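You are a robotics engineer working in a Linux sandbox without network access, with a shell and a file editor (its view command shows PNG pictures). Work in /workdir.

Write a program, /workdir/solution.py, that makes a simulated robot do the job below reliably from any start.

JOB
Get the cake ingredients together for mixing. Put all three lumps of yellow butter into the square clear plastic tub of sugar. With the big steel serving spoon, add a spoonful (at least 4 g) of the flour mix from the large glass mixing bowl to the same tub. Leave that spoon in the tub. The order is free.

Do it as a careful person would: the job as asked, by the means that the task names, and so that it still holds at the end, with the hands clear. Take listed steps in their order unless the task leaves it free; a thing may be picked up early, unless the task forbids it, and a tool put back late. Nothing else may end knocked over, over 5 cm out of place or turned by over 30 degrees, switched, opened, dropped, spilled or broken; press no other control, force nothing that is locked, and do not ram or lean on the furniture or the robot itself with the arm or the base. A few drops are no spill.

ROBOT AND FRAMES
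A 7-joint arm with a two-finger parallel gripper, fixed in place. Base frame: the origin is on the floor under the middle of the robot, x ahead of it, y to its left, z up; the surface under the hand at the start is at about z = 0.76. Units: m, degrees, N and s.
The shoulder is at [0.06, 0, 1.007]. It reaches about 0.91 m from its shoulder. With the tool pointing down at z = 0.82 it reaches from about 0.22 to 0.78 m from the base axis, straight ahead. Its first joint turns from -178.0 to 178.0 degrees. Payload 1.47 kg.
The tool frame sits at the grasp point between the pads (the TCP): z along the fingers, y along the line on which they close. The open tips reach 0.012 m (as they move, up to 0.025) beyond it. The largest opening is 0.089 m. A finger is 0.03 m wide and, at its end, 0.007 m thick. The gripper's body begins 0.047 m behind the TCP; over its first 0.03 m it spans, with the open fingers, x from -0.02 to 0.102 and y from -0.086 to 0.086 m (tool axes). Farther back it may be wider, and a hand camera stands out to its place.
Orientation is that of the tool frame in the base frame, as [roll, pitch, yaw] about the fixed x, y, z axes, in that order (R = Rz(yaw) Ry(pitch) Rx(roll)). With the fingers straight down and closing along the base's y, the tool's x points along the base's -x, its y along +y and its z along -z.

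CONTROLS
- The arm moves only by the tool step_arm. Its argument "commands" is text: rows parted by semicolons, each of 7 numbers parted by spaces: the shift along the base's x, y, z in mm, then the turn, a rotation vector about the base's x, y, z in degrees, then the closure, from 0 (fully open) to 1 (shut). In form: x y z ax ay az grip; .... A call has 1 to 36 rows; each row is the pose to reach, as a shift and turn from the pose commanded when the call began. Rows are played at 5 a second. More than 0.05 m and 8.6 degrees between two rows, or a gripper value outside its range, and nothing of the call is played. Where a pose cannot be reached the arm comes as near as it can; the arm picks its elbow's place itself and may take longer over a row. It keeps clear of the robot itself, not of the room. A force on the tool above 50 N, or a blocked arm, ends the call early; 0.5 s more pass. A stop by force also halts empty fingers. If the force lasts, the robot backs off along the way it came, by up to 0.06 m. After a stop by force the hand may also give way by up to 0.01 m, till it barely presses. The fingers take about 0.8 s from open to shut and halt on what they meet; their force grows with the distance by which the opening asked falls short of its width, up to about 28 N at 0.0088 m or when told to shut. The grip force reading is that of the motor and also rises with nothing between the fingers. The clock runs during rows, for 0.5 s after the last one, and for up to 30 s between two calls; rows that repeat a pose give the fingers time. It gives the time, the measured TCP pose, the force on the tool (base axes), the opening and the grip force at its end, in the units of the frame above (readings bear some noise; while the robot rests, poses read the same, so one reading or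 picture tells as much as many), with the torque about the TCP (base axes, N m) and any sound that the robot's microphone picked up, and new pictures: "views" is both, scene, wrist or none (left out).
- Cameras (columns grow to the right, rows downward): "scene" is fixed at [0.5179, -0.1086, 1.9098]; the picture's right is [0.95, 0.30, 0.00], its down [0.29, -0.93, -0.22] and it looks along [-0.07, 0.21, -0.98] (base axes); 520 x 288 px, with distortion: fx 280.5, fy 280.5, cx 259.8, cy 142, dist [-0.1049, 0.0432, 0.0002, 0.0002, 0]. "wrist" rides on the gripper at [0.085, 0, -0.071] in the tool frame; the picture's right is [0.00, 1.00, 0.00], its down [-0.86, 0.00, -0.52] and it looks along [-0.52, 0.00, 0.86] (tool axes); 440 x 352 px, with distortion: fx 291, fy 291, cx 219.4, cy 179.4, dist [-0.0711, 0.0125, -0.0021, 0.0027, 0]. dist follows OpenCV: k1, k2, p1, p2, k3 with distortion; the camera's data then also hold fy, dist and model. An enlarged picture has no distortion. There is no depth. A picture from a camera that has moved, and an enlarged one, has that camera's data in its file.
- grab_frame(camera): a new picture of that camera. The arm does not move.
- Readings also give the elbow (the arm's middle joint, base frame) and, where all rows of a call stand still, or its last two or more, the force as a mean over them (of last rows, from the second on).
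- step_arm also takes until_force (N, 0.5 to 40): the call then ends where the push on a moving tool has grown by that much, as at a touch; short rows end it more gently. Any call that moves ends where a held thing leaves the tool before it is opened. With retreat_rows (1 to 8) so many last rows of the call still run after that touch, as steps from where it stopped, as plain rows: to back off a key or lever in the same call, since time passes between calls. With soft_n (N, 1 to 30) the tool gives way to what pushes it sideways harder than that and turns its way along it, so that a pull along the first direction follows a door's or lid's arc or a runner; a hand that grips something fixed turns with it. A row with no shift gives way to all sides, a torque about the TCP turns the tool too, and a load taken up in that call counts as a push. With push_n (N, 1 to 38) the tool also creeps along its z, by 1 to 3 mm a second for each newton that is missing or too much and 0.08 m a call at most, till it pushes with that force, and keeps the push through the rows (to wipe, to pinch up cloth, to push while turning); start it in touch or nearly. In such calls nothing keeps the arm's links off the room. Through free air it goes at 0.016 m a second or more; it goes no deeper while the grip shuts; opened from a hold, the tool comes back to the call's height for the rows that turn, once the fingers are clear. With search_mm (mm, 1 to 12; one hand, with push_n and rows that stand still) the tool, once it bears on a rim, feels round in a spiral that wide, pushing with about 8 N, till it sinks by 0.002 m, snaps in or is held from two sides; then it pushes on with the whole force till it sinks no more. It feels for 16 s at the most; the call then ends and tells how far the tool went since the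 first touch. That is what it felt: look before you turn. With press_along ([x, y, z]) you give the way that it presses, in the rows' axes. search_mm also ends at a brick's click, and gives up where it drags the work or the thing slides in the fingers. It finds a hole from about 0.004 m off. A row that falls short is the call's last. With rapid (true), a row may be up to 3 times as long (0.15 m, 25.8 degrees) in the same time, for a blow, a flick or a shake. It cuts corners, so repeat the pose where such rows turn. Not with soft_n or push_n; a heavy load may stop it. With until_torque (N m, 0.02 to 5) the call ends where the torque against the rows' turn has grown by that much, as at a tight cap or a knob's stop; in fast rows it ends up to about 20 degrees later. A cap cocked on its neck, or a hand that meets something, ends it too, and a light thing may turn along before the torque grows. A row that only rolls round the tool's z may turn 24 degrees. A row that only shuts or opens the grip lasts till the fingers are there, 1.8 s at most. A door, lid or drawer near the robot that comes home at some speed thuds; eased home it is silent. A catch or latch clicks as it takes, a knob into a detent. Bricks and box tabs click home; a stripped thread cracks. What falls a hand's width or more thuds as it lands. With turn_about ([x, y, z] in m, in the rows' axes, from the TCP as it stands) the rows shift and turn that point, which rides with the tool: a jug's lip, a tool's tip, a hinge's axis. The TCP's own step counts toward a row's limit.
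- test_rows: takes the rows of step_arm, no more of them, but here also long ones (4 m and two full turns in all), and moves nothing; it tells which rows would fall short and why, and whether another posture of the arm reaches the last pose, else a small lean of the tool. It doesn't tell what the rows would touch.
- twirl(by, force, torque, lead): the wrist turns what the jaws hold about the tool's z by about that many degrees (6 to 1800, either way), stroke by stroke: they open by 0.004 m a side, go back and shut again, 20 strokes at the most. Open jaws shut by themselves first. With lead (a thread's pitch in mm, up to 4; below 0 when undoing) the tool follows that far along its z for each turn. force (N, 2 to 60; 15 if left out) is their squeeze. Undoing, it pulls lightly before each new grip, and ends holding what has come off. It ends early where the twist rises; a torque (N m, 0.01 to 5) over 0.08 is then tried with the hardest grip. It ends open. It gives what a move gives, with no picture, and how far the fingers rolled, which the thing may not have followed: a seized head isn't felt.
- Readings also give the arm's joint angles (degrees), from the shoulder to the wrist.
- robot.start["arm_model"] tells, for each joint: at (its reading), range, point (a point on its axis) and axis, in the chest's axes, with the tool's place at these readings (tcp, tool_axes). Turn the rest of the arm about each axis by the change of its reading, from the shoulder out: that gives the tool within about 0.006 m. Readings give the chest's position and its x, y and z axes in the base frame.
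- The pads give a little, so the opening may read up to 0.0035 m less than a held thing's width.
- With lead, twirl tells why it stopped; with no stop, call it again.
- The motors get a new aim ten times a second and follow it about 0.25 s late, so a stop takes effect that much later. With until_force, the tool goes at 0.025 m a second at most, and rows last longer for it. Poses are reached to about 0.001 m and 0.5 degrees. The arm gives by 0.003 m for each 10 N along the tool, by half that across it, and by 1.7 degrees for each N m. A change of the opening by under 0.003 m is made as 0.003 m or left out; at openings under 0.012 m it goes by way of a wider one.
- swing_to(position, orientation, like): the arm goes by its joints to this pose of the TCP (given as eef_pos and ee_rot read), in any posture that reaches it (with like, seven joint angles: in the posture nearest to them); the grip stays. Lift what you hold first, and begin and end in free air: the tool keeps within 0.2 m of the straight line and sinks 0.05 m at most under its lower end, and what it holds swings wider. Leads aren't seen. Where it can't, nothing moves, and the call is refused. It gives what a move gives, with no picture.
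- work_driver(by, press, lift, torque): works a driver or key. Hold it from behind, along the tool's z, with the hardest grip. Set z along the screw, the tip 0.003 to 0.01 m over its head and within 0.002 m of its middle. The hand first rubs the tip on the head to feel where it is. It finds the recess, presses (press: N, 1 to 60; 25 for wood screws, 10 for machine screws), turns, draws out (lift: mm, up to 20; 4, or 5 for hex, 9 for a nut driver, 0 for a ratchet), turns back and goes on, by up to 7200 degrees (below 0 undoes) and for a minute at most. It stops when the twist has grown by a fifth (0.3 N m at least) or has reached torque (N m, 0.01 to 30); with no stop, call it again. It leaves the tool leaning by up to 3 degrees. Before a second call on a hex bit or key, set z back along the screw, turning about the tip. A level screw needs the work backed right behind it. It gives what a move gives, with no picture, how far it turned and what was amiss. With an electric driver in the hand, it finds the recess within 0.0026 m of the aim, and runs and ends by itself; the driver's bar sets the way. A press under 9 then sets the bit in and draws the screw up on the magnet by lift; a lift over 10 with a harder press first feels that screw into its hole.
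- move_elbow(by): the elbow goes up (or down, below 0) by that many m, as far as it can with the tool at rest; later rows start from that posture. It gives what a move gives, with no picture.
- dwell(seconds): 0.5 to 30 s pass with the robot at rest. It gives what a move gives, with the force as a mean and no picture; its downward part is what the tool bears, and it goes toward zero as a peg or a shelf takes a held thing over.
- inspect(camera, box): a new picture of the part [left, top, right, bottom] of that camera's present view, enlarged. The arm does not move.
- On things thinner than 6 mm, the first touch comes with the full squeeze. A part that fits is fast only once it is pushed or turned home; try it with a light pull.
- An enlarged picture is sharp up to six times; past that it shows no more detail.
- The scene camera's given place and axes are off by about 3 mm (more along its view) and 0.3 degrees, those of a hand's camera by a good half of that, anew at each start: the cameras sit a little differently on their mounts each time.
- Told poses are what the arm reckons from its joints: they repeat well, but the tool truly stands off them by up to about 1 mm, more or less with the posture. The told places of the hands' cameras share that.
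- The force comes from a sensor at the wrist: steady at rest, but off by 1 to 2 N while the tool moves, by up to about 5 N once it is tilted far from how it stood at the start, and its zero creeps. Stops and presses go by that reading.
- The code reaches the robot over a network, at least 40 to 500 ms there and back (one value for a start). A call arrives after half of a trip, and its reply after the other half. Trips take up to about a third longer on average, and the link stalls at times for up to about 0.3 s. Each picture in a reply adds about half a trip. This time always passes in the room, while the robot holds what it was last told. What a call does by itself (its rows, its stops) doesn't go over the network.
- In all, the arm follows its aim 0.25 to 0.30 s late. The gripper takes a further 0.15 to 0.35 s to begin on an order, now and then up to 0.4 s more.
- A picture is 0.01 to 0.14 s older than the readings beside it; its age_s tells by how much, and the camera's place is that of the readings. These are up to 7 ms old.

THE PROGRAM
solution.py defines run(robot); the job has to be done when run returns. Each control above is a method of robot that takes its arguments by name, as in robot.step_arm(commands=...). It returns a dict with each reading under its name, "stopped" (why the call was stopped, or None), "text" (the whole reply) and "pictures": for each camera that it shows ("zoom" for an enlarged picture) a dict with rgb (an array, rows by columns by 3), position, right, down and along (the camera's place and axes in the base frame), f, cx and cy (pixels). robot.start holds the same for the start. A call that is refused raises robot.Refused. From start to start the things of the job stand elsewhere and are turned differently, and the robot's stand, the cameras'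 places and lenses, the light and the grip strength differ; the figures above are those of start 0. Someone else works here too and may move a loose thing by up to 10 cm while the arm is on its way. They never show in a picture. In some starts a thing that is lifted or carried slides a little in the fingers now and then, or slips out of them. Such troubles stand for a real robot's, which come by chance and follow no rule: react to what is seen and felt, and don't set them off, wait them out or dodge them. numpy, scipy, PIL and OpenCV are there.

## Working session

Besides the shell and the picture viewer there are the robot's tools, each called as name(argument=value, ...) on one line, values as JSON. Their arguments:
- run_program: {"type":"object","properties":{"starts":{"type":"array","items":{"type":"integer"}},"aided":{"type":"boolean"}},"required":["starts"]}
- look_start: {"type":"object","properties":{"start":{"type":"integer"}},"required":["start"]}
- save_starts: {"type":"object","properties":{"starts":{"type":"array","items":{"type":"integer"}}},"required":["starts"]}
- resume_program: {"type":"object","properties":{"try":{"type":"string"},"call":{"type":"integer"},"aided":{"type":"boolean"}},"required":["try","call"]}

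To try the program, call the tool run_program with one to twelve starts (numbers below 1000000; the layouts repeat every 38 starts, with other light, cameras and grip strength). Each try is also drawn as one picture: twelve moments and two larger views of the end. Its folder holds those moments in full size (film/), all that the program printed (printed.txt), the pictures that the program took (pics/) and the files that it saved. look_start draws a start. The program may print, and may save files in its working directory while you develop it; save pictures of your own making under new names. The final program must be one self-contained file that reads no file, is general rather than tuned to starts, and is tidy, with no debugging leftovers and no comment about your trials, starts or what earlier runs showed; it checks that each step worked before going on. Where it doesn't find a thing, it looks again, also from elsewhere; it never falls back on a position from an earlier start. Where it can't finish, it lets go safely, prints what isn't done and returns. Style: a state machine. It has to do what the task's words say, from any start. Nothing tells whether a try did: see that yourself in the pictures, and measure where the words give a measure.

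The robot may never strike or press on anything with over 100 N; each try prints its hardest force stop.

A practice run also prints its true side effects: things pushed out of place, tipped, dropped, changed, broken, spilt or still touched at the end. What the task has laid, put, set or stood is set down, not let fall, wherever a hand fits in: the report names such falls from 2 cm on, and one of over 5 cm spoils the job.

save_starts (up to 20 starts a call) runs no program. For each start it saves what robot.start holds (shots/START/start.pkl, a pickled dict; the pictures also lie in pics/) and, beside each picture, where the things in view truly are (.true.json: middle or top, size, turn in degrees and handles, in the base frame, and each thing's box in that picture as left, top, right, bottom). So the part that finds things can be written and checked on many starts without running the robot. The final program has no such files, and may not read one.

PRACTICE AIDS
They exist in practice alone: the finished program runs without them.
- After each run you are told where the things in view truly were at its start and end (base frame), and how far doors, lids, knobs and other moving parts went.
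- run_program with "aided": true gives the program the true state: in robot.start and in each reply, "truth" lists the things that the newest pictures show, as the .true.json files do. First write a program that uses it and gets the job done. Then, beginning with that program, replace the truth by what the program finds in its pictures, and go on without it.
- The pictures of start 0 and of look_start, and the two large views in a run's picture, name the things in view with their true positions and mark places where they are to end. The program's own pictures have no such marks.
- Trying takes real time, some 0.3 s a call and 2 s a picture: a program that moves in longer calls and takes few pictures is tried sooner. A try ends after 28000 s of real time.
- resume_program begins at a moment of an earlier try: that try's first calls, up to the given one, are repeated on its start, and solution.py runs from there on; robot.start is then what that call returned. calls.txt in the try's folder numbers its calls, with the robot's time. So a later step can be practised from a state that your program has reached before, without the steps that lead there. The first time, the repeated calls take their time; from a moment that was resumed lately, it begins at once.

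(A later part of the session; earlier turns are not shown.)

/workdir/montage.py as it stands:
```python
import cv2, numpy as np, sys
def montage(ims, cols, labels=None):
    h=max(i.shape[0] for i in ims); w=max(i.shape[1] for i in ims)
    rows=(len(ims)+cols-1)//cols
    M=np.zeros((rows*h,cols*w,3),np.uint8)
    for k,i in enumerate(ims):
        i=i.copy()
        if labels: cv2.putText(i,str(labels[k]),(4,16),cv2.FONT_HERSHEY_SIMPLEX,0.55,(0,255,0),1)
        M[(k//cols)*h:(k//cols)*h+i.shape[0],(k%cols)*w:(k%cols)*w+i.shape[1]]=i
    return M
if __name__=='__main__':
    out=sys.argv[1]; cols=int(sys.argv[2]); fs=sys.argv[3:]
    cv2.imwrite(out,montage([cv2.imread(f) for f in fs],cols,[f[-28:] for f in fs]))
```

View /workdir/tmp/m1.png

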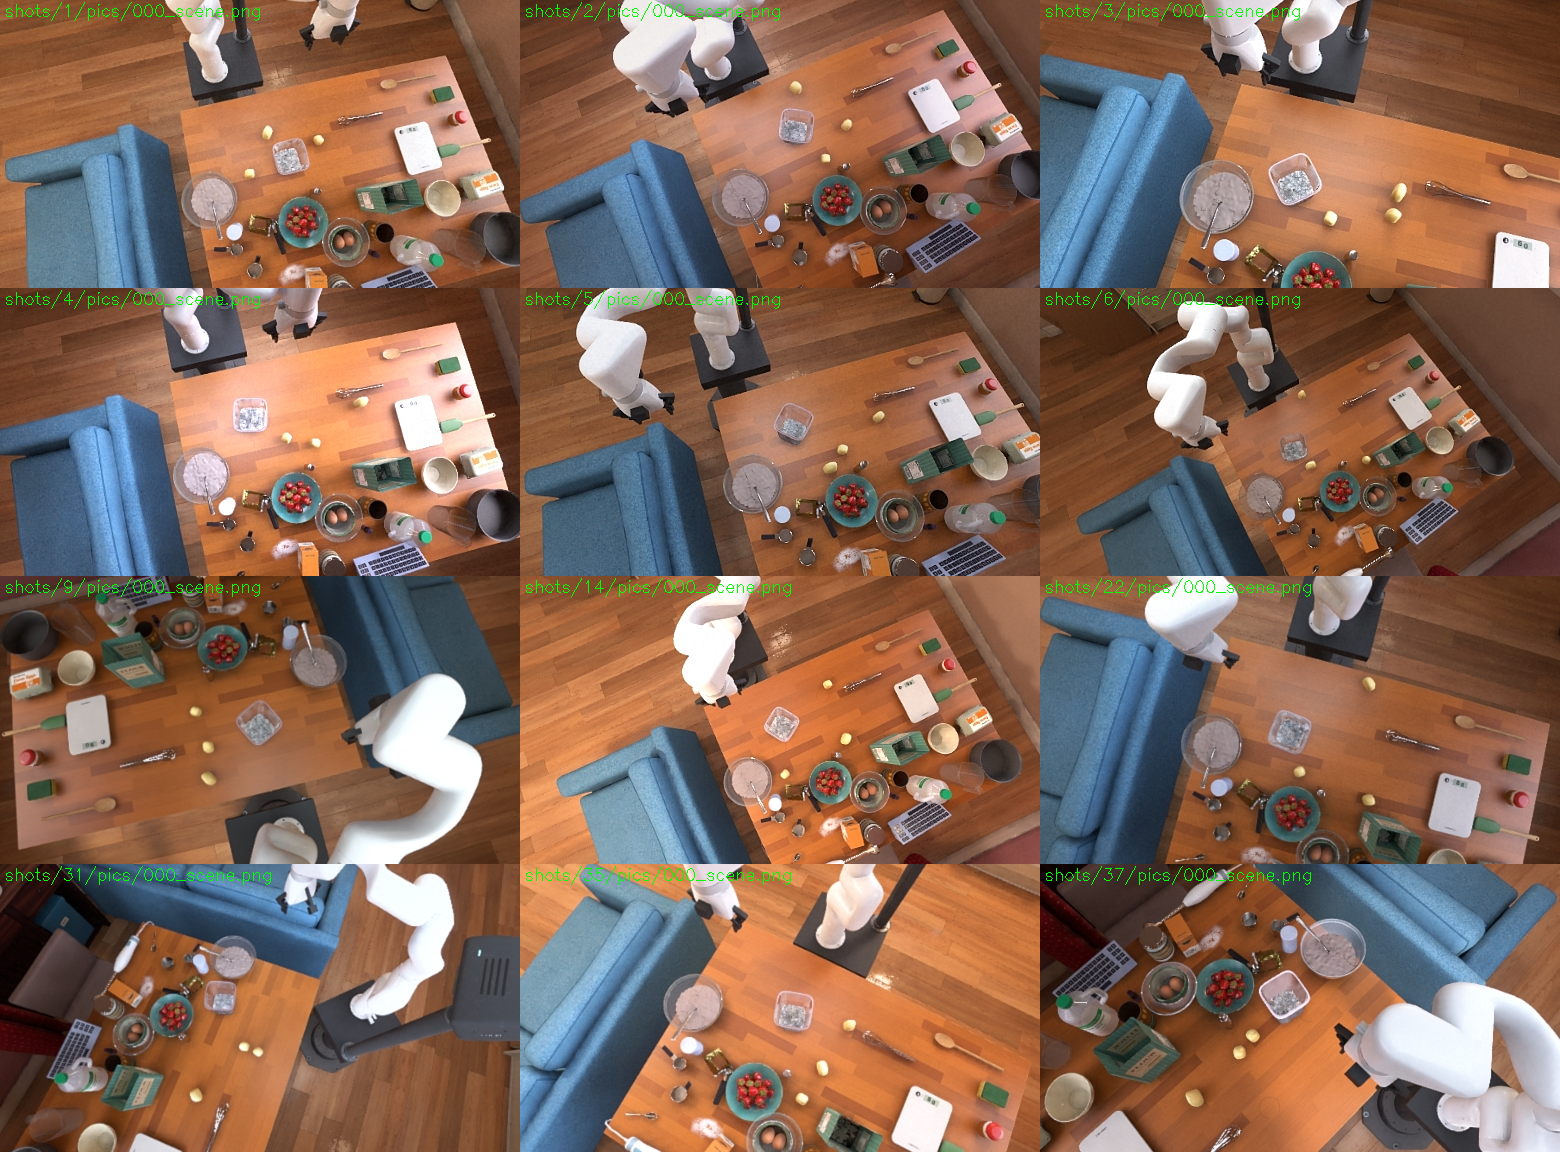

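View /workdir/tmp/a.png

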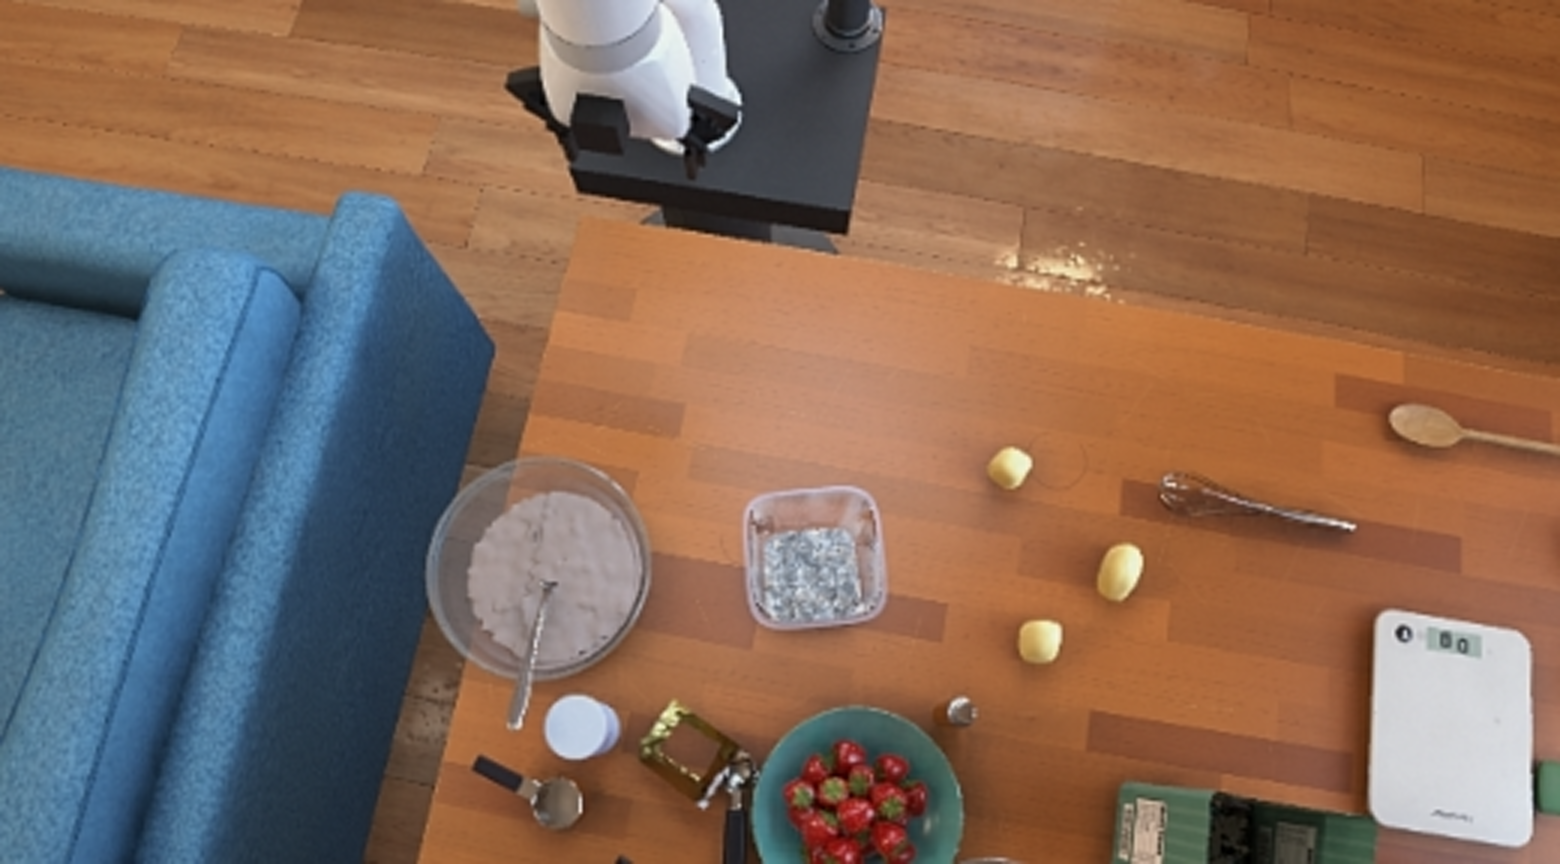

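```bash
cd /workdir; cat > lib.py <<'E'
import numpy as np, cv2, time, pickle
from scipy.spatial.transform import Rotation as Rot

def rot_of(reading):
    return Rot.from_euler('xyz', reading['ee_rot'], degrees=True).as_matrix()
def tool(yaw, lean=0.0):
    """fingers down, camera on the side opposite to heading yaw; lean>0 tips the fingers toward the heading"""
    return (Rot.from_euler('z', yaw, degrees=True)*Rot.from_euler('y', -lean, degrees=True)).as_matrix() @ np.diag([-1.,1,-1])
class Arm:
    def __init__(s, robot):
        s.r=robot; s.last=robot.start; s.grip=0.0
    @property
    def p(s): return np.array(s.last['eef_pos'],float)
    @property
    def R(s): return rot_of(s.last)
    def rows(s, poses, step=0.04, turn=7.0):
        out=[]; p0,R0=s.p,s.R; pa,Ra=p0,R0
        for p,R in poses:
            p=np.array(p,float)
            rv=Rot.from_matrix(R@Ra.T).as_rotvec()
            n=max(1,int(np.ceil(max(np.linalg.norm(p-pa)/step,np.degrees(np.linalg.norm(rv))/turn))))
            for k in range(1,n+1):
                out.append((pa+(p-pa)*k/n, Rot.from_rotvec(rv*k/n).as_matrix()@Ra))
            pa,Ra=p,R
        return out
    def text(s, rows):
        p0,R0=s.p,s.R
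        return '; '.join(' '.join('%.2f'%v for v in [*((p-p0)*1000),*Rot.from_matrix(R@R0.T).as_rotvec(degrees=True),s.grip]) for p,R in rows)
    def move(s, poses, step=0.04, turn=7.0, views='none', **kw):
        rows=s.rows(poses,step,turn)
        while rows:
            part,rows=rows[:36],rows[36:]
            s.last=s.r.step_arm(commands=s.text(part),views=views if not rows else 'none',**kw)
            if s.last['stopped']:
                print('STOP',s.last['stopped']); break
        return s.last
    def go(s,p,R,**kw): return s.move([(p,R)],**kw)
    def hand(s,g,views='none',n=1):
        s.grip=g
        s.last=s.r.step_arm(commands='; '.join(['0 0 0 0 0 0 %.3f'%g]*n),views=views); return s.last
def undist_project(pic,P):
    P=np.atleast_2d(P)-pic['position']
    x=P@pic['right']/(P@pic['along']); y=P@pic['down']/(P@pic['along'])
    if 'dist' in pic and pic['dist'] is not None:
        k1,k2,p1,p2,k3=pic['dist']; r2=x*x+y*y; g=1+k1*r2+k2*r2*r2+k3*r2**3
        x,y=x*g+2*p1*x*y+p2*(r2+2*x*x), y*g+p1*(r2+2*y*y)+2*p2*x*y
    return np.stack([pic['f']*x+pic['cx'],pic.get('fy',pic['f'])*y+pic['cy']],-1)
def zoom(robot,pic,P,half):
    c=undist_project(pic,P)[0]; h=half*pic['f']/np.linalg.norm(np.array(P)-pic['position'])
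    H,W=pic['rgb'].shape[:2]
    box=[int(max(0,c[0]-h)),int(max(0,c[1]-h)),int(min(W,c[0]+h)),int(min(H,c[1]+h))]
    r=robot.inspect(camera='scene',box=box)
    z=r['pictures']['zoom']; print(box,{k:(v.shape if k=='rgb' else v) for k,v in z.items()})
    return r
def thing(rep,name): return [t for t in (rep['truth']['things'] if isinstance(rep['truth'],dict) else rep['truth']) if name in t['name']]
E
cat > exp1.py <<'E'
def run(robot):
    a=Arm(robot); st=robot.start
    print(st['truth'])
    tub=np.array(thing(st,'tub')[0]['centre']); bowl=np.array(thing(st,'bowl')[0]['centre']); sp=np.array(thing(st,'spoon')[0]['centre'])
    sc=st['pictures']['scene']
    r=zoom(robot,sc,tub,0.11); print(r['text']); print(r.keys())
    zoom(robot,sc,sp,0.18)
    zoom(robot,sc,a.p,0.18)
    r=a.go(tub+[-0.02,0,0.2],tool(0),views='both'); print(r['text']); print(r['truth'])
    r=robot.inspect(camera='wrist',box=[110,40,330,216]); print({k:(v.shape if k=='rgb' else v) for k,v in r['pictures']['zoom'].items()})
    r=a.go(bowl+[0.04,0,0.2],tool(0),views='both'); print(r['text'])
    r=a.go(bowl+[0.0,0,0.17],tool(0,25),views='both'); print(r['text'])
    for g in (0.25,0.5,0.75,1.0,0.0):
        r=a.hand(g,views='wrist'); print(g,r['finger_gap'],r['grasp_force'],r['time'])
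    r=robot.test_rows(commands=a.text([(np.array([0.80,-0.05,0.9]),tool(7,33)),(np.array([0.85,-0.05,0.9]),tool(7,33)),(np.array([0.85,-0.05,0.9]),tool(7,20)),(np.array([0.85,-0.05,0.9]),tool(7,10)),(np.array([0.85,-0.05,0.9]),tool(7,0))])); print(r)
    for i in range(4):
        r=robot.dwell(seconds=2); print(r['text'])
    # show the hand from the side to the scene camera
    r=a.go([0.62,0.2,1.15],tool(0,85),views='both')
    zoom(robot,sc,a.p-a.R[:,2]*0.06,0.16)
    a.hand(0.55)
    zoom(robot,sc,a.p-a.R[:,2]*0.06,0.16)
    r=a.go([0.62,0.2,1.15],tool(0,85)@Rot.from_euler('z',90,degrees=True).as_matrix(),views='both')
    zoom(robot,sc,a.p-a.R[:,2]*0.06,0.16)
    print(r['text'])
E
cat lib.py exp1.py > solution.py
```

```text
(no output)
```

run_program(starts=[0], aided=true)

```text
start 0: the program ran to its end; ended at 38 s after 23 calls; force stops 0; side effects: none; picture: runs/003_start0/film.png
truly, at the start (base frame, m): butter piece middle [0.321, 0.377, 0.784], turned 103.0 degrees; clear plastic tub middle [0.593, 0.16, 0.831], turned 107.0 degrees; butter piece middle [0.673, 0.537, 0.789], turned -97.0 degrees; butter piece middle [0.437, 0.208, 0.782], turned -145.0 degrees; steel serving spoon middle [0.702, -0.06, 0.833], turned -173.0 degrees; large glass mixing bowl middle [0.654, -0.067, 0.813], turned -90.0 degrees
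truly, at the end (base frame, m): clear plastic tub middle [0.593, 0.16, 0.831], turned 107.0 degrees; butter piece middle [0.673, 0.537, 0.789], turned -97.0 degrees; butter piece middle [0.437, 0.208, 0.782], turned -145.0 degrees; steel serving spoon middle [0.702, -0.06, 0.833], turned -173.0 degrees; large glass mixing bowl middle [0.654, -0.067, 0.813], turned -90.0 degrees; salt mill plunger middle [0.718, 0.351, 0.878], slid to -0.0 (shut 0.0, open 0.016); steel salt mill middle [0.718, 0.351, 0.812], turned -90.0 degrees; baking powder lid middle [0.794, 0.002, 0.857], turned -105.0 degrees; strawberry middle [0.776, 0.26, 0.781], turned 8.0 degrees; strawberry middle [0.797, 0.228, 0.78], turned -134.0 degrees; strawberry middle [0.806, 0.301, 0.797], turned -40.0 degrees; strawberry middle [0.817, 0.214, 0.788], turned -168.0 degrees; strawberry middle [0.827, 0.275, 0.804], turned 44.0 degrees; strawberry middle [0.794, 0.278, 0.784], turned 71.0 degrees; strawberry middle [0.814, 0.249, 0.784], turned -62.0 degrees; strawberry middle [0.78, 0.304, 0.781], turned 33.0 degrees
truly, parts that move: salt mill plunger slides from 0 (shut) to 16 (open) mm: -0 at the start, -0 to -0 on the way, -0 at the end
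n: [0.0, 0.0, 1.0069]
chest axes: [[1.0, 0.0, 0.0], [0.0, 1.0, 0.0], [0.0, 0.0, 1.0]]
time: 21.8
eef_pos: [0.6536, -0.0671, 0.9821]
ee_rot: [-179.8, 24.8, 179.9]
ft_force: [0.0, 0.0, -0.1]
mean force: [-0.03, 0.09, -0.13]
moment: [0.0, 0.0, 0.0]
finger_gap: 0.0884
grasp_force: 0.0
joint angles: [-61.7, 14.8, 57.8, 113.3, -17.0, 34.8, -175.4]
elbow: [0.1469, -0.0689, 1.283]
chest position: [0.0, 0.0, 1.0069]
chest axes: [[1.0, 0.0, 0.0], [0.0, 1.0, 0.0], [0.0, 0.0, 1.0]]
time: 24.5
eef_pos: [0.6536, -0.0671, 0.9821]
ee_rot: [-179.8, 24.8, 179.9]
ft_force: [-0.1, 0.1, -0.1]
mean force: [-0.05, 0.08, -0.14]
moment: [0.0, -0.02, 0.0]
finger_gap: 0.0884
grasp_force: 0.1
joint angles: [-61.7, 14.8, 57.8, 113.3, -17.0, 34.8, -175.4]
elbow: [0.1469, -0.0689, 1.283]
chest position: [0.0, 0.0, 1.0069]
chest axes: [[1.0, 0.0, 0.0], [0.0, 1.0, 0.0], [0.0, 0.0, 1.0]]
time: 27.2
eef_pos: [0.6536, -0.0671, 0.9821]
ee_rot: [-179.8, 24.8, 179.9]
ft_force: [0.0, 0.1, -0.2]
mean force: [0.0, 0.08, -0.15]
moment: [-0.01, -0.02, -0.01]
finger_gap: 0.0884
grasp_force: 0.1
joint angles: [-61.7, 14.8, 57.8, 113.3, -17.0, 34.8, -175.4]
elbow: [0.1469, -0.0689, 1.283]
chest position: [0.0, 0.0, 1.0069]
chest axes: [[1.0, 0.0, 0.0], [0.0, 1.0, 0.0], [0.0, 0.0, 1.0]]
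[251, 49, 361, 159] {'position': array([ 0.5179, -0.1086,  1.9098]), 'right': array([0.9544, 0.2986, 0.    ]), 'down': array([ 0.2912, -0.9308, -0.221 ]), 'along': array([-0.066 ,  0.2109, -0.9753]), 'f': 720.1, 'cx': 138.2, 'cy': 244.6, 'age_s': 0.104, 'rgb': (289, 520, 3)}
[251, 49, 361, 159] {'position': array([ 0.5179, -0.1086,  1.9098]), 'right': array([0.9544, 0.2986, 0.    ]), 'down': array([ 0.2912, -0.9308, -0.221 ]), 'along': array([-0.066 ,  0.2109, -0.9753]), 'f': 720.1, 'cx': 138.2, 'cy': 244.6, 'age_s': 0.1, 'rgb': (289, 520, 3)}
[251, 49, 361, 159] {'position': array([ 0.5179, -0.1086,  1.9098]), 'right': array([0.9544, 0.2986, 0.    ]), 'down': array([ 0.2912, -0.9308, -0.221 ]), 'along': array([-0.066 ,  0.2109, -0.9753]), 'f': 720.1, 'cx': 138.2, 'cy': 244.6, 'age_s': 0.104, 'rgb': (289, 520, 3)}
time: 37.3
eef_pos: [0.6202, 0.1994, 1.1497]
ee_rot: [94.6, 0.1, 89.8]
ft_force: [-0.3, 0.2, -0.2]
moment: [0.0, -0.03, -0.02]
finger_gap: 0.04
grasp_force: 0.1
joint angles: [-112.0, 11.7, 139.9, 125.8, -128.1, 37.9, 38.7]
elbow: [0.0837, -0.0311, 1.302]
joints allow a turn about the tool's z of: [210.0, -220.0]
chest position: [0.0, 0.0, 1.0069]
chest axes: [[1.0, 0.0, 0.0], [0.0, 1.0, 0.0], [0.0, 0.0, 1.0]]
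```

```bash
cd /workdir; ls runs/003_start0 runs/003_start0/pics; head -c 7000 runs/003_start0/printed.txt; cat runs/003_start0/calls.txt | cut -c1-150
```

```text
runs/003_start0:
calls.txt
film
film.png
pics
printed.txt
solution.py

runs/003_start0/pics:
000_scene.json
000_scene.png
000_wrist.json
000_wrist.png
001_zoom.json
001_zoom.png
002_zoom.json
002_zoom.png
003_zoom.json
003_zoom.png
004_scene.json
004_scene.png
004_wrist.json
004_wrist.png
005_zoom.json
005_zoom.png
006_scene.json
006_scene.png
006_wrist.json
006_wrist.png
007_scene.json
007_scene.png
007_wrist.json
007_wrist.png
008_wrist.json
008_wrist.png
009_wrist.json
009_wrist.png
010_wrist.json
010_wrist.png
011_wrist.json
011_wrist.png
013_wrist.json
013_wrist.png
021_scene.json
021_scene.png
021_wrist.json
021_wrist.png
022_zoom.json
022_zoom.png
024_zoom.json
024_zoom.png
025_scene.json
025_scene.png
025_wrist.json
025_wrist.png
026_zoom.json
026_zoom.png
[{'name': 'butter piece', 'centre': [0.321, 0.377, 0.784], 'size': [0.041, 0.038, 0.048], 'yaw': 103.0, 'tilt': 0, 'foot_top_z': [0.76, 0.808]}, {'name': 'clear plastic tub', 'centre': [0.593, 0.16, 0.831], 'size': [0.121, 0.121, 0.142], 'yaw': 107.0, 'tilt': 0, 'foot_top_z': [0.76, 0.902]}, {'name': 'butter piece', 'centre': [0.673, 0.537, 0.789], 'size': [0.037, 0.055, 0.058], 'yaw': -97.0, 'tilt': 0, 'foot_top_z': [0.76, 0.818]}, {'name': 'butter piece', 'centre': [0.437, 0.208, 0.782], 'size': [0.042, 0.037, 0.044], 'yaw': -145.0, 'tilt': 0, 'foot_top_z': [0.76, 0.804]}, {'name': 'steel serving spoon', 'centre': [0.702, -0.06, 0.833], 'size': [0.245, 0.04, 0.013], 'yaw': -173.0, 'tilt': 33, 'foot_top_z': [0.759, 0.907]}, {'name': 'large glass mixing bowl', 'centre': [0.654, -0.067, 0.813], 'size': [0.217, 0.212, 0.106], 'yaw': -90.0, 'tilt': 0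, 'foot_top_z': [0.76, 0.866]}]
[270, 116, 326, 172] {'position': array([ 0.5179, -0.1086,  1.9098]), 'right': array([0.9544, 0.2986, 0.    ]), 'down': array([ 0.2912, -0.9308, -0.221 ]), 'along': array([-0.066 ,  0.2109, -0.9753]), 'f': 1436.8, 'cx': 63.1, 'cy': 134.1, 'age_s': 0.1, 'rgb': (289, 520, 3)}
5.12 times; it has an f, cx and cy of its own
dict_keys(['stopped', 'text', '5.12 times; it has an f, cx and cy of its own', 'truth', 'pictures'])
[264, 161, 356, 253] {'position': array([ 0.5179, -0.1086,  1.9098]), 'right': array([0.9544, 0.2986, 0.    ]), 'down': array([ 0.2912, -0.9308, -0.221 ]), 'along': array([-0.066 ,  0.2109, -0.9753]), 'f': 852.6, 'cx': 103.4, 'cy': -57.8, 'age_s': 0.113, 'rgb': (289, 520, 3)}
[203, 0, 311, 82] {'position': array([ 0.5179, -0.1086,  1.9098]), 'right': array([0.9544, 0.2986, 0.    ]), 'down': array([ 0.2912, -0.9308, -0.221 ]), 'along': array([-0.066 ,  0.2109, -0.9753]), 'f': 942.3, 'cx': 269.7, 'cy': 491.4, 'age_s': 0.113, 'rgb': (289, 520, 3)}
time: 3.4
eef_pos: [0.573, 0.1598, 1.0312]
ee_rot: [179.9, -0.1, -180.0]
ft_force: [-0.1, 0.3, 0.1]
moment: [-0.04, -0.03, 0.0]
finger_gap: 0.0888
grasp_force: 0.0
joint angles: [30.4, 11.9, -14.9, 92.0, 3.2, 76.5, -165.0]
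elbow: [0.1621, 0.0441, 1.2829]
joints allow a turn about the tool's z of: [360.0, -10.0]
chest position: [0.0, 0.0, 1.0069]
chest axes: [[1.0, -0.0001, 0.0], [0.0001, 1.0, 0.0], [0.0, 0.0, 1.0]]
[{'name': 'butter piece', 'centre': [0.321, 0.377, 0.784], 'size': [0.041, 0.038, 0.048], 'yaw': 103.0, 'tilt': 0, 'foot_top_z': [0.76, 0.808]}, {'name': 'clear plastic tub', 'centre': [0.593, 0.16, 0.831], 'size': [0.121, 0.121, 0.142], 'yaw': 107.0, 'tilt': 0, 'foot_top_z': [0.76, 0.902]}, {'name': 'butter piece', 'centre': [0.673, 0.537, 0.789], 'size': [0.037, 0.055, 0.058], 'yaw': -97.0, 'tilt': 0, 'foot_top_z': [0.76, 0.818]}, {'name': 'steel serving spoon', 'centre': [0.702, -0.06, 0.833], 'size': [0.245, 0.04, 0.013], 'yaw': -173.0, 'tilt': 33, 'foot_top_z': [0.759, 0.907]}, {'name': 'large glass mixing bowl', 'centre': [0.654, -0.067, 0.813], 'size': [0.217, 0.212, 0.106], 'yaw': -90.0, 'tilt': 0, 'foot_top_z': [0.76, 0.866]}, {'name': 'salt mill plunger', 'centre': [0.718, 0.351, 0.878], 'handles': [[0.718, 0.351, 0.891]], 'moves': 'slides', 'axis': [0.0, 0.0, -1.0], 'now': -0.0, 'shut_open': [0.0, 0.016]}, {'name': 'baking powder lid', 'centre': [0.794, 0.002, 0.857], 'size': [0.059, 0.058, 0.013], 'yaw': -105.0, 'tilt': 0, 'foot_top_z': [0.85, 0.863]}, {'name': 'steel salt mill', 'centre': [0.718, 0.351, 0.812], 'size': [0.027, 0.027, 0.105], 'yaw': -90.0, 'tilt': 0, 'foot_top_z': [0.76, 0.865]}, {'name': 'strawberry', 'centre': [0.776, 0.26, 0.781], 'size': [0.033, 0.03, 0.033], 'yaw': 8.0, 'tilt': 70, 'foot_top_z': [0.761, 0.8]}, {'name': 'strawberry', 'centre': [0.797, 0.228, 0.78], 'size': [0.029, 0.031, 0.031], 'yaw': -134.0, 'tilt': 70, 'foot_top_z': [0.756, 0.804]}, {'name': 'gold butter wrapper', 'centre': [0.798, 0.101, 0.788], 'size': [0.087, 0.064, 0.063],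 'yaw': -112.0, 'tilt': 7, 'foot_top_z': [0.751, 0.824]}, {'name': 'strawberry', 'centre': [0.817, 0.214, 0.788], 'size': [0.027, 0.031, 0.03], 'yaw': -168.0, 'tilt': 25, 'foot_top_z': [0.766, 0.81]}, {'name': 'strawberry', 'centre': [0.794, 0.278, 0.784], 'size': [0.029, 0.032, 0.031], 'yaw': 71.0, 'tilt': 25, 'foot_top_z': [0.761, 0.807]}, {'name': 'strawberry', 'centre': [0.814, 0.249, 0.784], 'size': [0.033, 0.029, 0.032], 'yaw': -62.0, 'tilt': 18, 'foot_top_z': [0.763, 0.805]}, {'name': 'white baking powder tub', 'centre': [0.794, 0.002, 0.81], 'size': [0.052, 0.052, 0.1], 'yaw': -105.0, 'tilt': 0, 'foot_top_z': [0.76, 0.86]}, {'name': 'strawberry', 'centre': [0.78, 0.304, 0.781], 'size': [0.028, 0.032, 0.031], 'yaw': 33.0, 'tilt': 69, 'foot_top_z': [0.755, 0.806]}]
{'position': array([0.4883, 0.1598, 1.1023]), 'right': array([4.e-04, 1.e+00, 2.e-04]), 'down': array([ 8.564e-01, -4.000e-04,  5.163e-01]), 'along': array([ 5.163e-01, -1.000e-04, -8.564e-01]), 'f': 566.8, 'cx': 219.8, 'cy': 278.2, 'age_s': 0.11, 'rgb': (351, 440, 3)}
time: 6.0
eef_pos: [0.6943, -0.0664, 1.014]
ee_rot: [179.8, 0.1, -179.9]
ft_force: [0.0, 0.8, 0.2]
moment: [-0.1, -0.01, 0.0]
finger_gap: 0.0888
grasp_force: 0.0
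joint angles: [-26.6, 40.1, 37.1, 58.9, -22.7, 87.3, -175.5]
elbow: [0.2712, -0.0699, 1.2039]
joints allow a turn about the tool's z of: [360.0, 0.0]
chest position: [-0.0001, 0.0, 1.0069]
chest axes: [[1.0, -0.0002, 0.0001], [0.0002, 1.0, -0.0001], [-0.0001, 0.0001, 1.0]]
time: 7.7
eef_pos: [0.6531, -0.0679, 0.9822]
ee_rot: [-179.6, 24.9, 179.9]
ft_force: [-0.2, 0.5, -0.3]
moment: [-0.06, -0.05, -0.02]
finger_gap: 0.0888
grasp_force: 0.1
joint angles: [-61.8, 14.6, 57.9, 113.4, -17.0, 34.7, -175.4]
elbow: [0.147, -0.068, 1.2839]
joints allow a turn about the tool's z of: [360.0, -30.0]
chest position: [0.0, 0.0, 1.0069]
chest axes: [[1.0, 0.0, 0.0], [0.0, 1.0, 0.0], [0.0, 0.0, 1.0]]
0.25 0.0668 0.0 9.5
0.5 0.0448 0.1 11.1
0.75 0.022 0.0 12.7
1.0 0.0 22.3 14.1
0.0 0.0884 0.0 16.1
{'stopped': None, 'text': 'would fall short: row 4, 5 (row 4: joint 7 at its end (1 is at the shoulder); short by 0.001 m and 10.0 degrees; no clear posture reaches the last pose from here)', 'would fall short': 'row 4, 5 (row 4: joint 7 at its end (1 is at the shoulder); short by 0.001 m and 10.0 degrees; no clear posture reaches the last pose from here)', 'truth': [{'name': 'butter piece', 'centre': [0.321, 0.377, 0.784], 'size': [0.041, 0.038, 0.048], 'yaw': 103.0, 'tilt': 0, 'foot_top_z': [0.76, 0.808]}, {'name': 'clear plastic tub', 'centre': [0.593, 0.16, 0.831], 'size': [0.121, 0.121, 0.142], 'yaw': 107.0, 'tilt': 0, 'foot_top_z': [0.76, 0.902]}, {'name': 'butter piece', 'centre': [0.673, 0.537, 0.789], 'size': [0.037, 0.055, 0.058], 'yaw': -97.0, 'tilt': 0, 'foot_top_z': [0.76, 0.818]}, {'name': 'butter piece', 'centre': [0.437, 0.208, 0.782], 'size': [0.042, 0.037, 0.044], 'yaw': -145.0, 'tilt': 0, 'foot_top_z': [0.76, 0.804]}, {'name': 'steel serving spoon', 'centre': [0.702, -0.06, 0.833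], 'size': [0.245, 0.04, 0.013], 'yaw': -173.0, 'tilt': 33, 'foot_top_z': [0.759, 0.907]}, {'n1 0.2 s inspect
2 0.5 s inspect
3 0.8 s inspect
4 3.4 s step_arm
5 3.8 s inspect
6 6.0 s step_arm
7 7.7 s step_arm
8 9.5 s step_arm
9 11.1 s step_arm
10 12.7 s step_arm
11 14.1 s step_arm
12 16.1 s step_arm
13 16.4 s test_rows
14 19.1 s dwell
15 21.8 s dwell
16 24.5 s dwell
17 27.2 s dwell
18 30.7 s step_arm
19 31.1 s inspect
20 33.7 s step_arm
21 33.9 s inspect
22 37.3 s step_arm
23 37.7 s inspect
```

View /workdir/runs/003_start0/film.png

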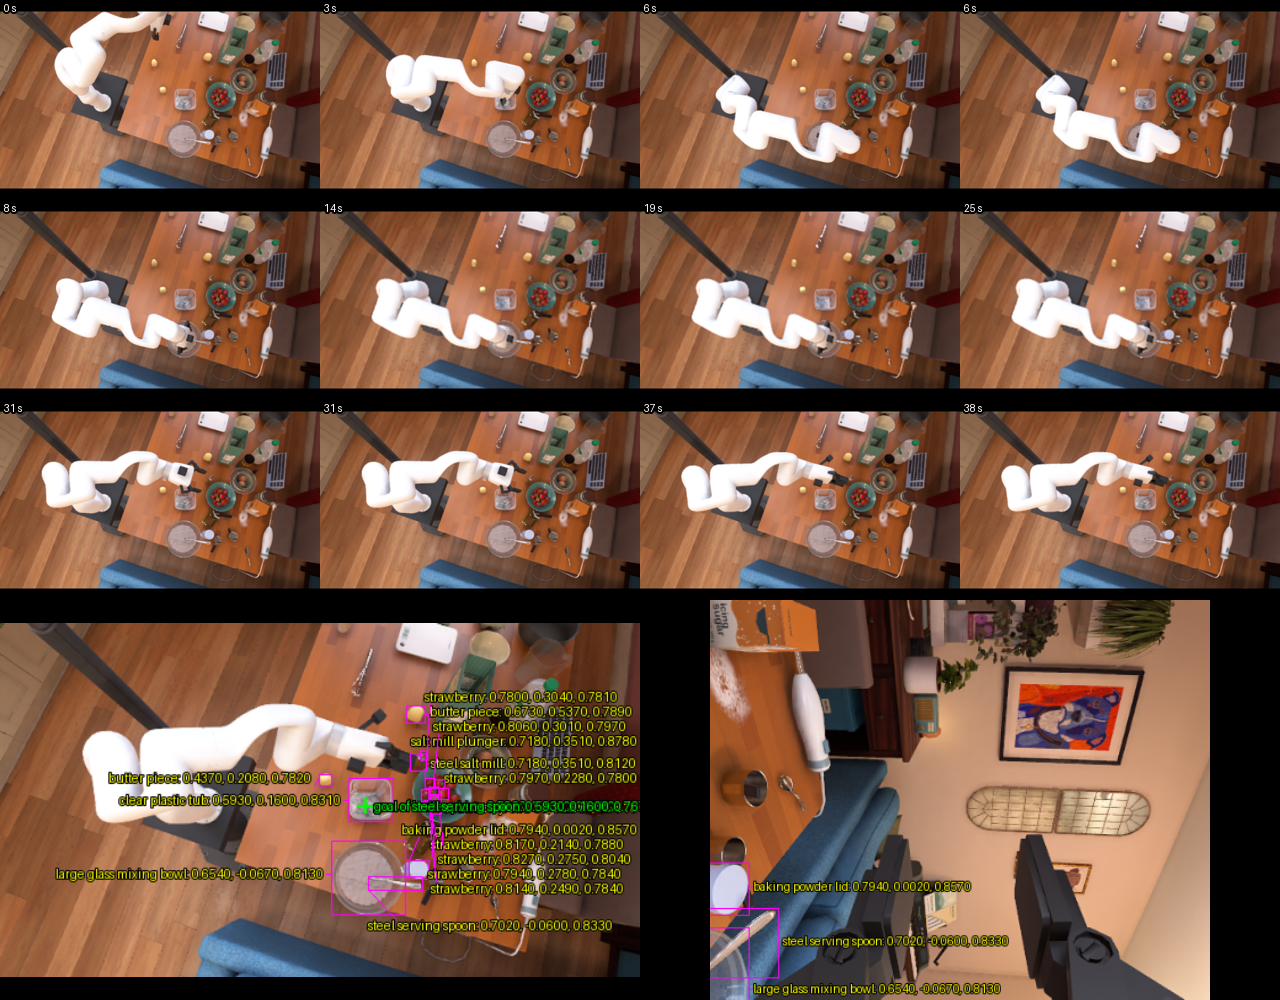

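```bash
cd /workdir; P=runs/003_start0/pics; python3 montage.py tmp/m1.png 3 $P/001_zoom.png $P/002_zoom.png $P/003_zoom.png $P/022_zoom.png $P/024_zoom.png $P/026_zoom.png $P/004_wrist.png $P/005_zoom.png $P/006_wrist.png $P/007_wrist.png $P/009_wrist.png $P/011_wrist.png
```

```text
(no output)
```

View /workdir/tmp/m1.png

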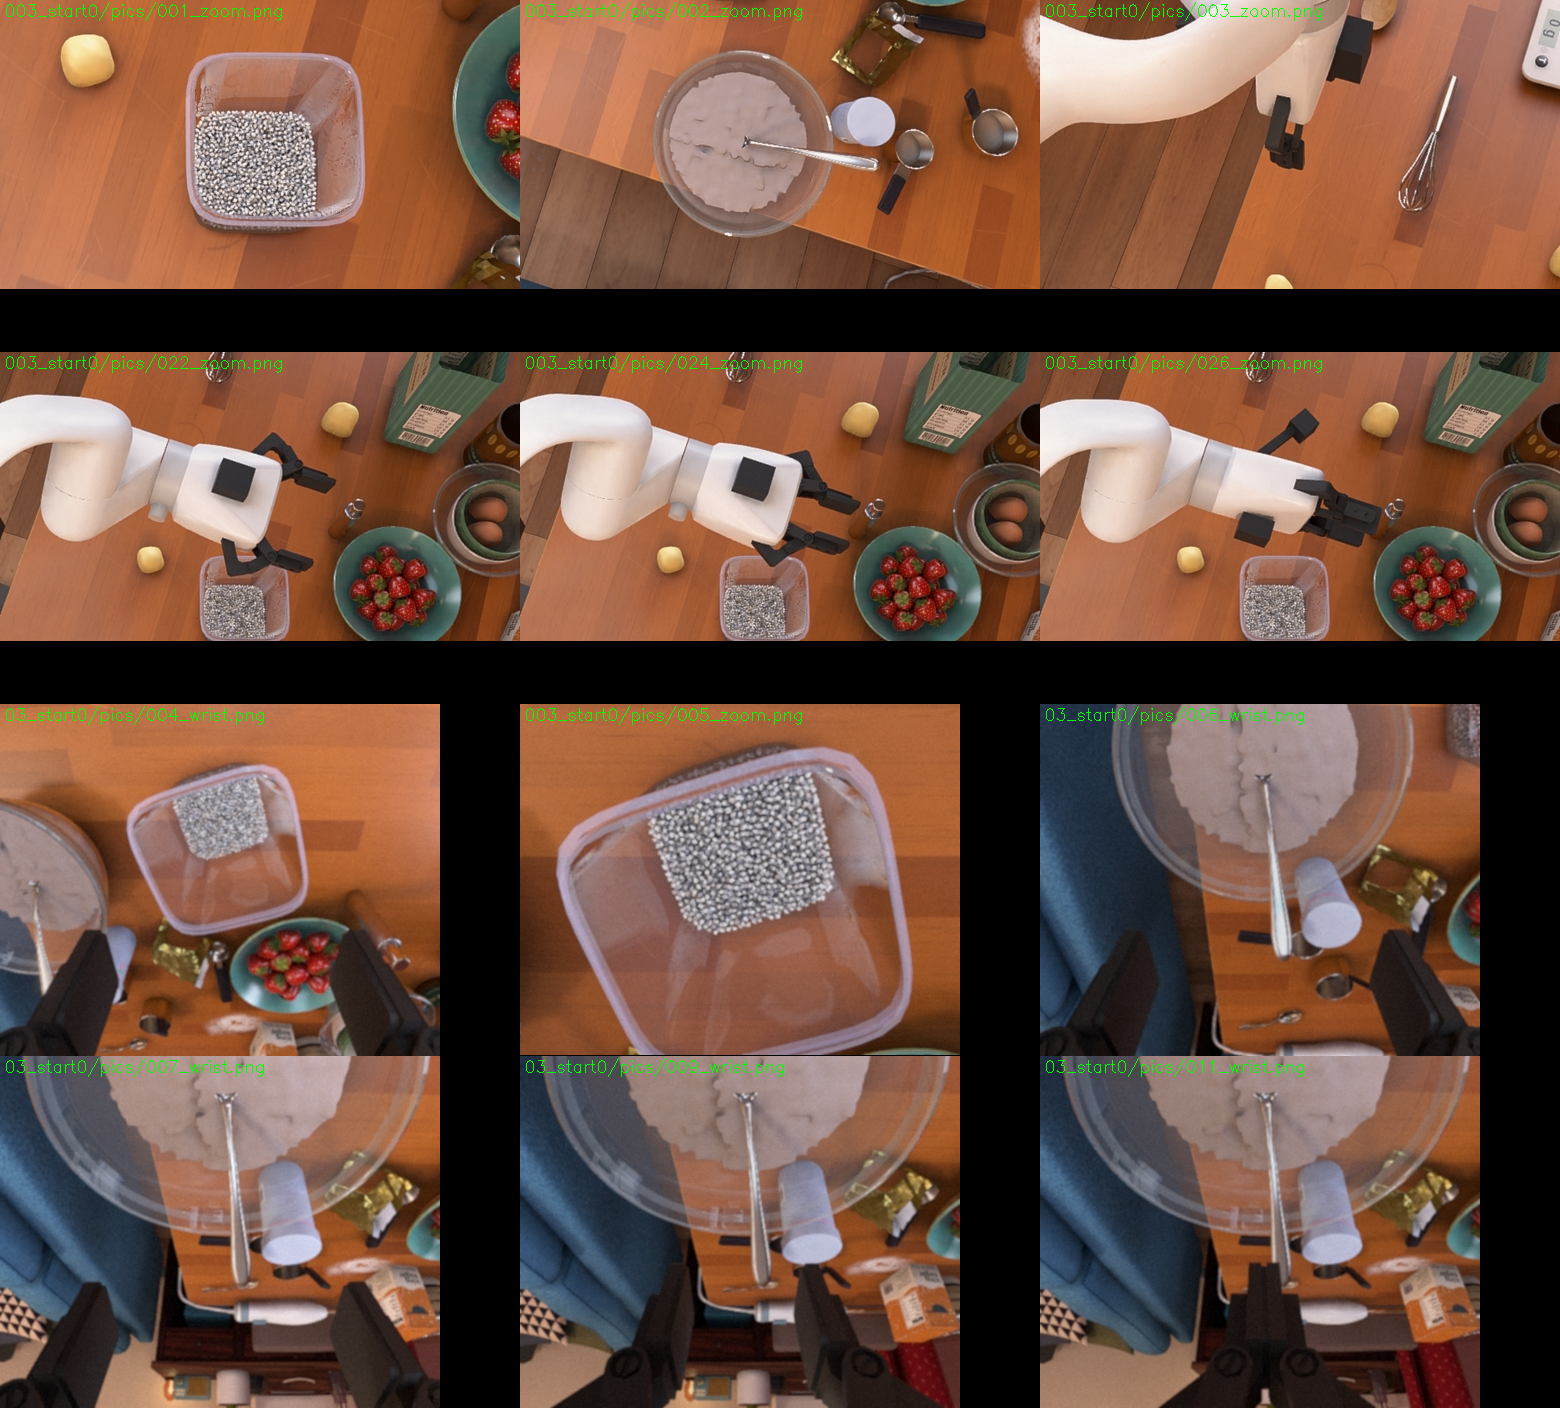

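```bash
cd /workdir; cat >> lib.py <<'E'
def toolo(yaw, lean=0.0):
    """camera on the heading's side"""
    return tool(yaw,lean)@np.diag([-1.,-1,1])
def eul(R): return Rot.from_matrix(R).as_euler('xyz',degrees=True).tolist()
def brief(r,tag=''):
    print(tag,'t',r['time'],'p',r['eef_pos'],'rot',r['ee_rot'],'F',r['ft_force'],r.get('mean force',''),'M',r['moment'],'gap',r['finger_gap'],r['grasp_force'],'q',r['joint angles'],r['stopped'] or '')
    for line in r['text'].split('\n'):
        if line.split(':')[0] not in ('time','eef_pos','ee_rot','ft_force','mean force','moment','finger_gap','grasp_force','joint angles','elbow','chest position','chest axes',"joints allow a turn about the tool's z of"): print('    >>',line)
def zoomq(robot,pic,P,half,cam='scene'):
    c=undist_project(pic,P)[0]; h=half*pic['f']/np.linalg.norm(np.array(P)-pic['position'])
    H,W=pic['rgb'].shape[:2]
    box=[int(max(0,c[0]-h)),int(max(0,c[1]-h)),int(min(W,c[0]+h)),int(min(H,c[1]+h))]
    return robot.inspect(camera=cam,box=box)
def spoon_truth(r):
    t=thing(r,'serving spoon')
    return (t[0]['centre'],t[0]['yaw'],t[0]['tilt'],t[0]['foot_top_z']) if t else None
E
cat > exp2.py <<'E'
def run(robot):
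    a=Arm(robot); st=robot.start; sc=st['pictures']['scene']
    tub=np.array(thing(st,'tub')[0]['centre']); bowl=np.array(thing(st,'bowl')[0]['centre']); s=thing(st,'spoon')[0]
    c=np.array(s['centre']); yaw=s['yaw']+180; t=s['tilt']
    def U(yaw,t): return np.array([np.cos(np.radians(t))*np.cos(np.radians(yaw)),np.cos(np.radians(t))*np.sin(np.radians(yaw)),np.sin(np.radians(t))])
    u=U(yaw,t); G=c+u*0.095; lean=42
    R=toolo(yaw,lean)
    a.last=robot.swing_to(position=[0.6,-0.06,1.12],orientation=eul(toolo(yaw,0)),like=[0,10,0,90,0,80,0]); brief(a.last,'swing')
    r=a.go([0.70,-0.06,1.05],toolo(yaw,10),views='wrist'); brief(r)
    r=a.go(G-R[:,2]*0.15,R,views='wrist'); brief(r)
    a.grip=0.55
    r=a.go(G-R[:,2]*0.06,R,views='wrist'); brief(r)
    r=a.go(G-R[:,2]*0.008,R,views='wrist',step=0.01,until_force=5); brief(r)
    r=a.hand(1.0,views='wrist'); brief(r,'closed'); print(spoon_truth(r))
    r=robot.dwell(seconds=2); brief(r)
    tip=c-u*0.1225; head=c-u*0.09
    # lever about the handle, head rises
    g=a.p.copy(); L=np.linalg.norm(g-head)
    loc=a.R.T@(head-g)
    for k,(tt,dx,hz) in enumerate([(26,-0.005,0.012),(19,-0.008,0.03),(12,-0.008,0.055),(6,-0.008,0.085),(6,-0.008,0.13)]):
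        Rk=toolo(yaw,lean-(t-tt)); h=head+U(yaw,0)*dx+[0,0,hz]
        r=a.go(h-Rk@loc,Rk,step=0.005,turn=1.5,views='both'); brief(r,'lever%d'%k); print(spoon_truth(r))
    for yy in (20,40,60):
        Rk=toolo(yaw+yy,lean-(t-6))
        r=a.go(h-Rk@loc,Rk,step=0.01,turn=3); brief(r,'yaw'); 
        r=zoomq(robot,sc,h,0.09); print(spoon_truth(r))
E
cat lib.py exp2.py > solution.py
```

```text
(no output)
```

run_program(starts=[0], aided=true)

```text
start 0: the program ran to its end; ended at 35 s after 18 calls; force stops 0; side effects: spilled 16 ml or g; spoon is still touched; something was spilt; picture: runs/004_start0/film.png
truly, at the start (base frame, m): butter piece middle [0.321, 0.377, 0.784], turned 103.0 degrees; clear plastic tub middle [0.593, 0.16, 0.831], turned 107.0 degrees; butter piece middle [0.673, 0.537, 0.789], turned -97.0 degrees; butter piece middle [0.437, 0.208, 0.782], turned -145.0 degrees; steel serving spoon middle [0.702, -0.06, 0.833], turned -173.0 degrees; large glass mixing bowl middle [0.654, -0.067, 0.813], turned -90.0 degrees
truly, at the end (base frame, m): butter piece middle [0.321, 0.377, 0.784], turned 103.0 degrees; clear plastic tub middle [0.593, 0.16, 0.831], turned 107.0 degrees; butter piece middle [0.673, 0.537, 0.789], turned -97.0 degrees; butter piece middle [0.437, 0.208, 0.782], turned -145.0 degrees; steel serving spoon middle [0.654, 0.013, 0.915], turned -113.0 degrees; large glass mixing bowl middle [0.654, -0.067, 0.813], turned -91.0 degrees; baking powder lid middle [0.794, 0.002, 0.857], turned -105.0 degrees; white baking powder tub middle [0.794, 0.002, 0.81], turned -105.0 degrees; gold butter wrapper middle [0.798, 0.101, 0.788], turned -112.0 degrees; strawberry middle [0.817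, 0.214, 0.788], turned -168.0 degrees; strawberry middle [0.797, 0.228, 0.78], turned -134.0 degrees; strawberry middle [0.776, 0.26, 0.781], turned 8.0 degrees; strawberry middle [0.814, 0.249, 0.784], turned -62.0 degrees; strawberry middle [0.848, 0.24, 0.804], turned -108.0 degrees; strawberry middle [0.838, 0.224, 0.78], turned 172.0 degrees; strawberry middle [0.794, 0.278, 0.784], turned 71.0 degrees
.9299] rot [-179.9, -42.1, 7.3] F [-0.1, 0.6, -0.4]  M [-0.07, -0.05, -0.05] gap 0.0396 0.1 q [-11.3, 24.3, 9.2, 108.7, 35.1, 7.1, -45.1] 
 t 12.9 p [0.7762, -0.051, 0.8902] rot [-179.9, -42.0, 6.8] F [-0.1, 0.5, -0.1]  M [-0.05, -0.02, -0.05] gap 0.0396 0.1 q [-9.2, 34.1, 8.2, 100.6, 33.6, 5.1, -43.5] 
closed t 14.5 p [0.7763, -0.0506, 0.8904] rot [-179.9, -42.0, 6.8] F [-0.2, 0.5, 0.0] [-0.26, 0.55, -0.16] M [-0.05, -0.04, -0.06] gap 0.018 27.9 q [-9.2, 34.1, 8.2, 100.6, 33.6, 5.1, -43.4] 
([0.702, -0.06, 0.833], -173.0, 33, [0.759, 0.907])
 t 17.3 p [0.7763, -0.0506, 0.8904] rot [-179.9, -42.0, 6.8] F [0.0, 0.6, 0.0] [-0.08, 0.57, -0.04] M [-0.06, -0.04, -0.06] gap 0.018 27.9 q [-9.2, 34.1, 8.2, 100.6, 33.6, 5.1, -43.5] 
lever0 t 19.1 p [0.7826, -0.0496, 0.8869] rot [-180.0, -34.9, 6.9] F [-2.1, 0.5, 4.0]  M [-0.02, -0.01, -0.02] gap 0.018 28.4 q [-1.1, 36.0, -3.2, 94.1, 26.5, 17.1, -33.1] 
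([0.703, -0.06, 0.838], -173.0, 27, [0.776, 0.9])
lever1 t 21.0 p [0.7897, -0.0487, 0.8812] rot [179.9, -28.2, 7.0] F [-2.0, 0.5, 4.3]  M [0.02, 0.01, -0.01] gap 0.018 27.9 q [2.2, 39.8, -8.5, 85.6, 21.3, 28.6, -26.3] 
([0.705, -0.06, 0.842], -173.0, 20, [0.793, 0.891])
lever2 t 22.9 p [0.7953, -0.0474, 0.8805] rot [-179.9, -20.7, 7.2] F [-0.5, 0.0, 0.6]  M [0.0, -0.09, 0.0] gap 0.018 28.2 q [2.9, 44.8, -11.0, 73.8, 17.3, 42.6, -21.6] 
([0.706, -0.06, 0.858], -172.0, 10, [0.829, 0.886])
lever3 t 24.6 p [0.8001, -0.0476, 0.8949] rot [-180.0, -15.2, 6.8] F [-0.1, 0.2, -1.0]  M [-0.02, -0.1, -0.01] gap 0.018 27.6 q [2.4, 49.9, -12.2, 60.4, 14.8, 55.9, -17.9] 
([0.709, -0.059, 0.877], -173.0, 7, [0.855, 0.898])
lever4 t 27.6 p [0.8014, -0.0476, 0.9412] rot [-180.0, -15.2, 6.8] F [0.1, 0.3, -1.3]  M [-0.03, -0.09, -0.01] gap 0.018 27.8 q [1.8, 49.2, -12.4, 54.0, 14.0, 63.0, -16.7] 
([0.71, -0.059, 0.921], -173.0, 8, [0.897, 0.945])
yaw t 29.9 p [0.7806, 0.0139, 0.9411] rot [180.0, -14.9, 27.1] F [-0.1, 0.0, -0.9]  M [0.05, -0.11, 0.0] gap 0.018 28.1 q [3.1, 43.7, -6.7, 62.4, 13.3, 61.5, -33.4] 
([0.699, -0.027, 0.919], -153.0, 9, [0.893, 0.944])
yaw t 32.3 p [0.7428, 0.0644, 0.94] rot [-179.9, -14.9, 46.9] F [-0.1, 0.1, -1.0]  M [0.06, -0.1, -0.01] gap 0.018 27.8 q [3.1, 36.7, -1.1, 73.4, 12.9, 59.9, -50.2] 
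([0.68, -0.003, 0.916], -133.0, 10, [0.888, 0.944])
yaw t 34.7 p [0.6898, 0.0969, 0.9407] rot [180.0, -15.2, 67.0] F [0.2, 0.1, -1.1]  M [0.08, -0.01, 0.0] gap 0.018 27.9 q [1.3, 28.6, 4.2, 85.4, 13.3, 59.7, -68.3] 
([0.654, 0.013, 0.915], -113.0, 11, [0.885, 0.945])
```

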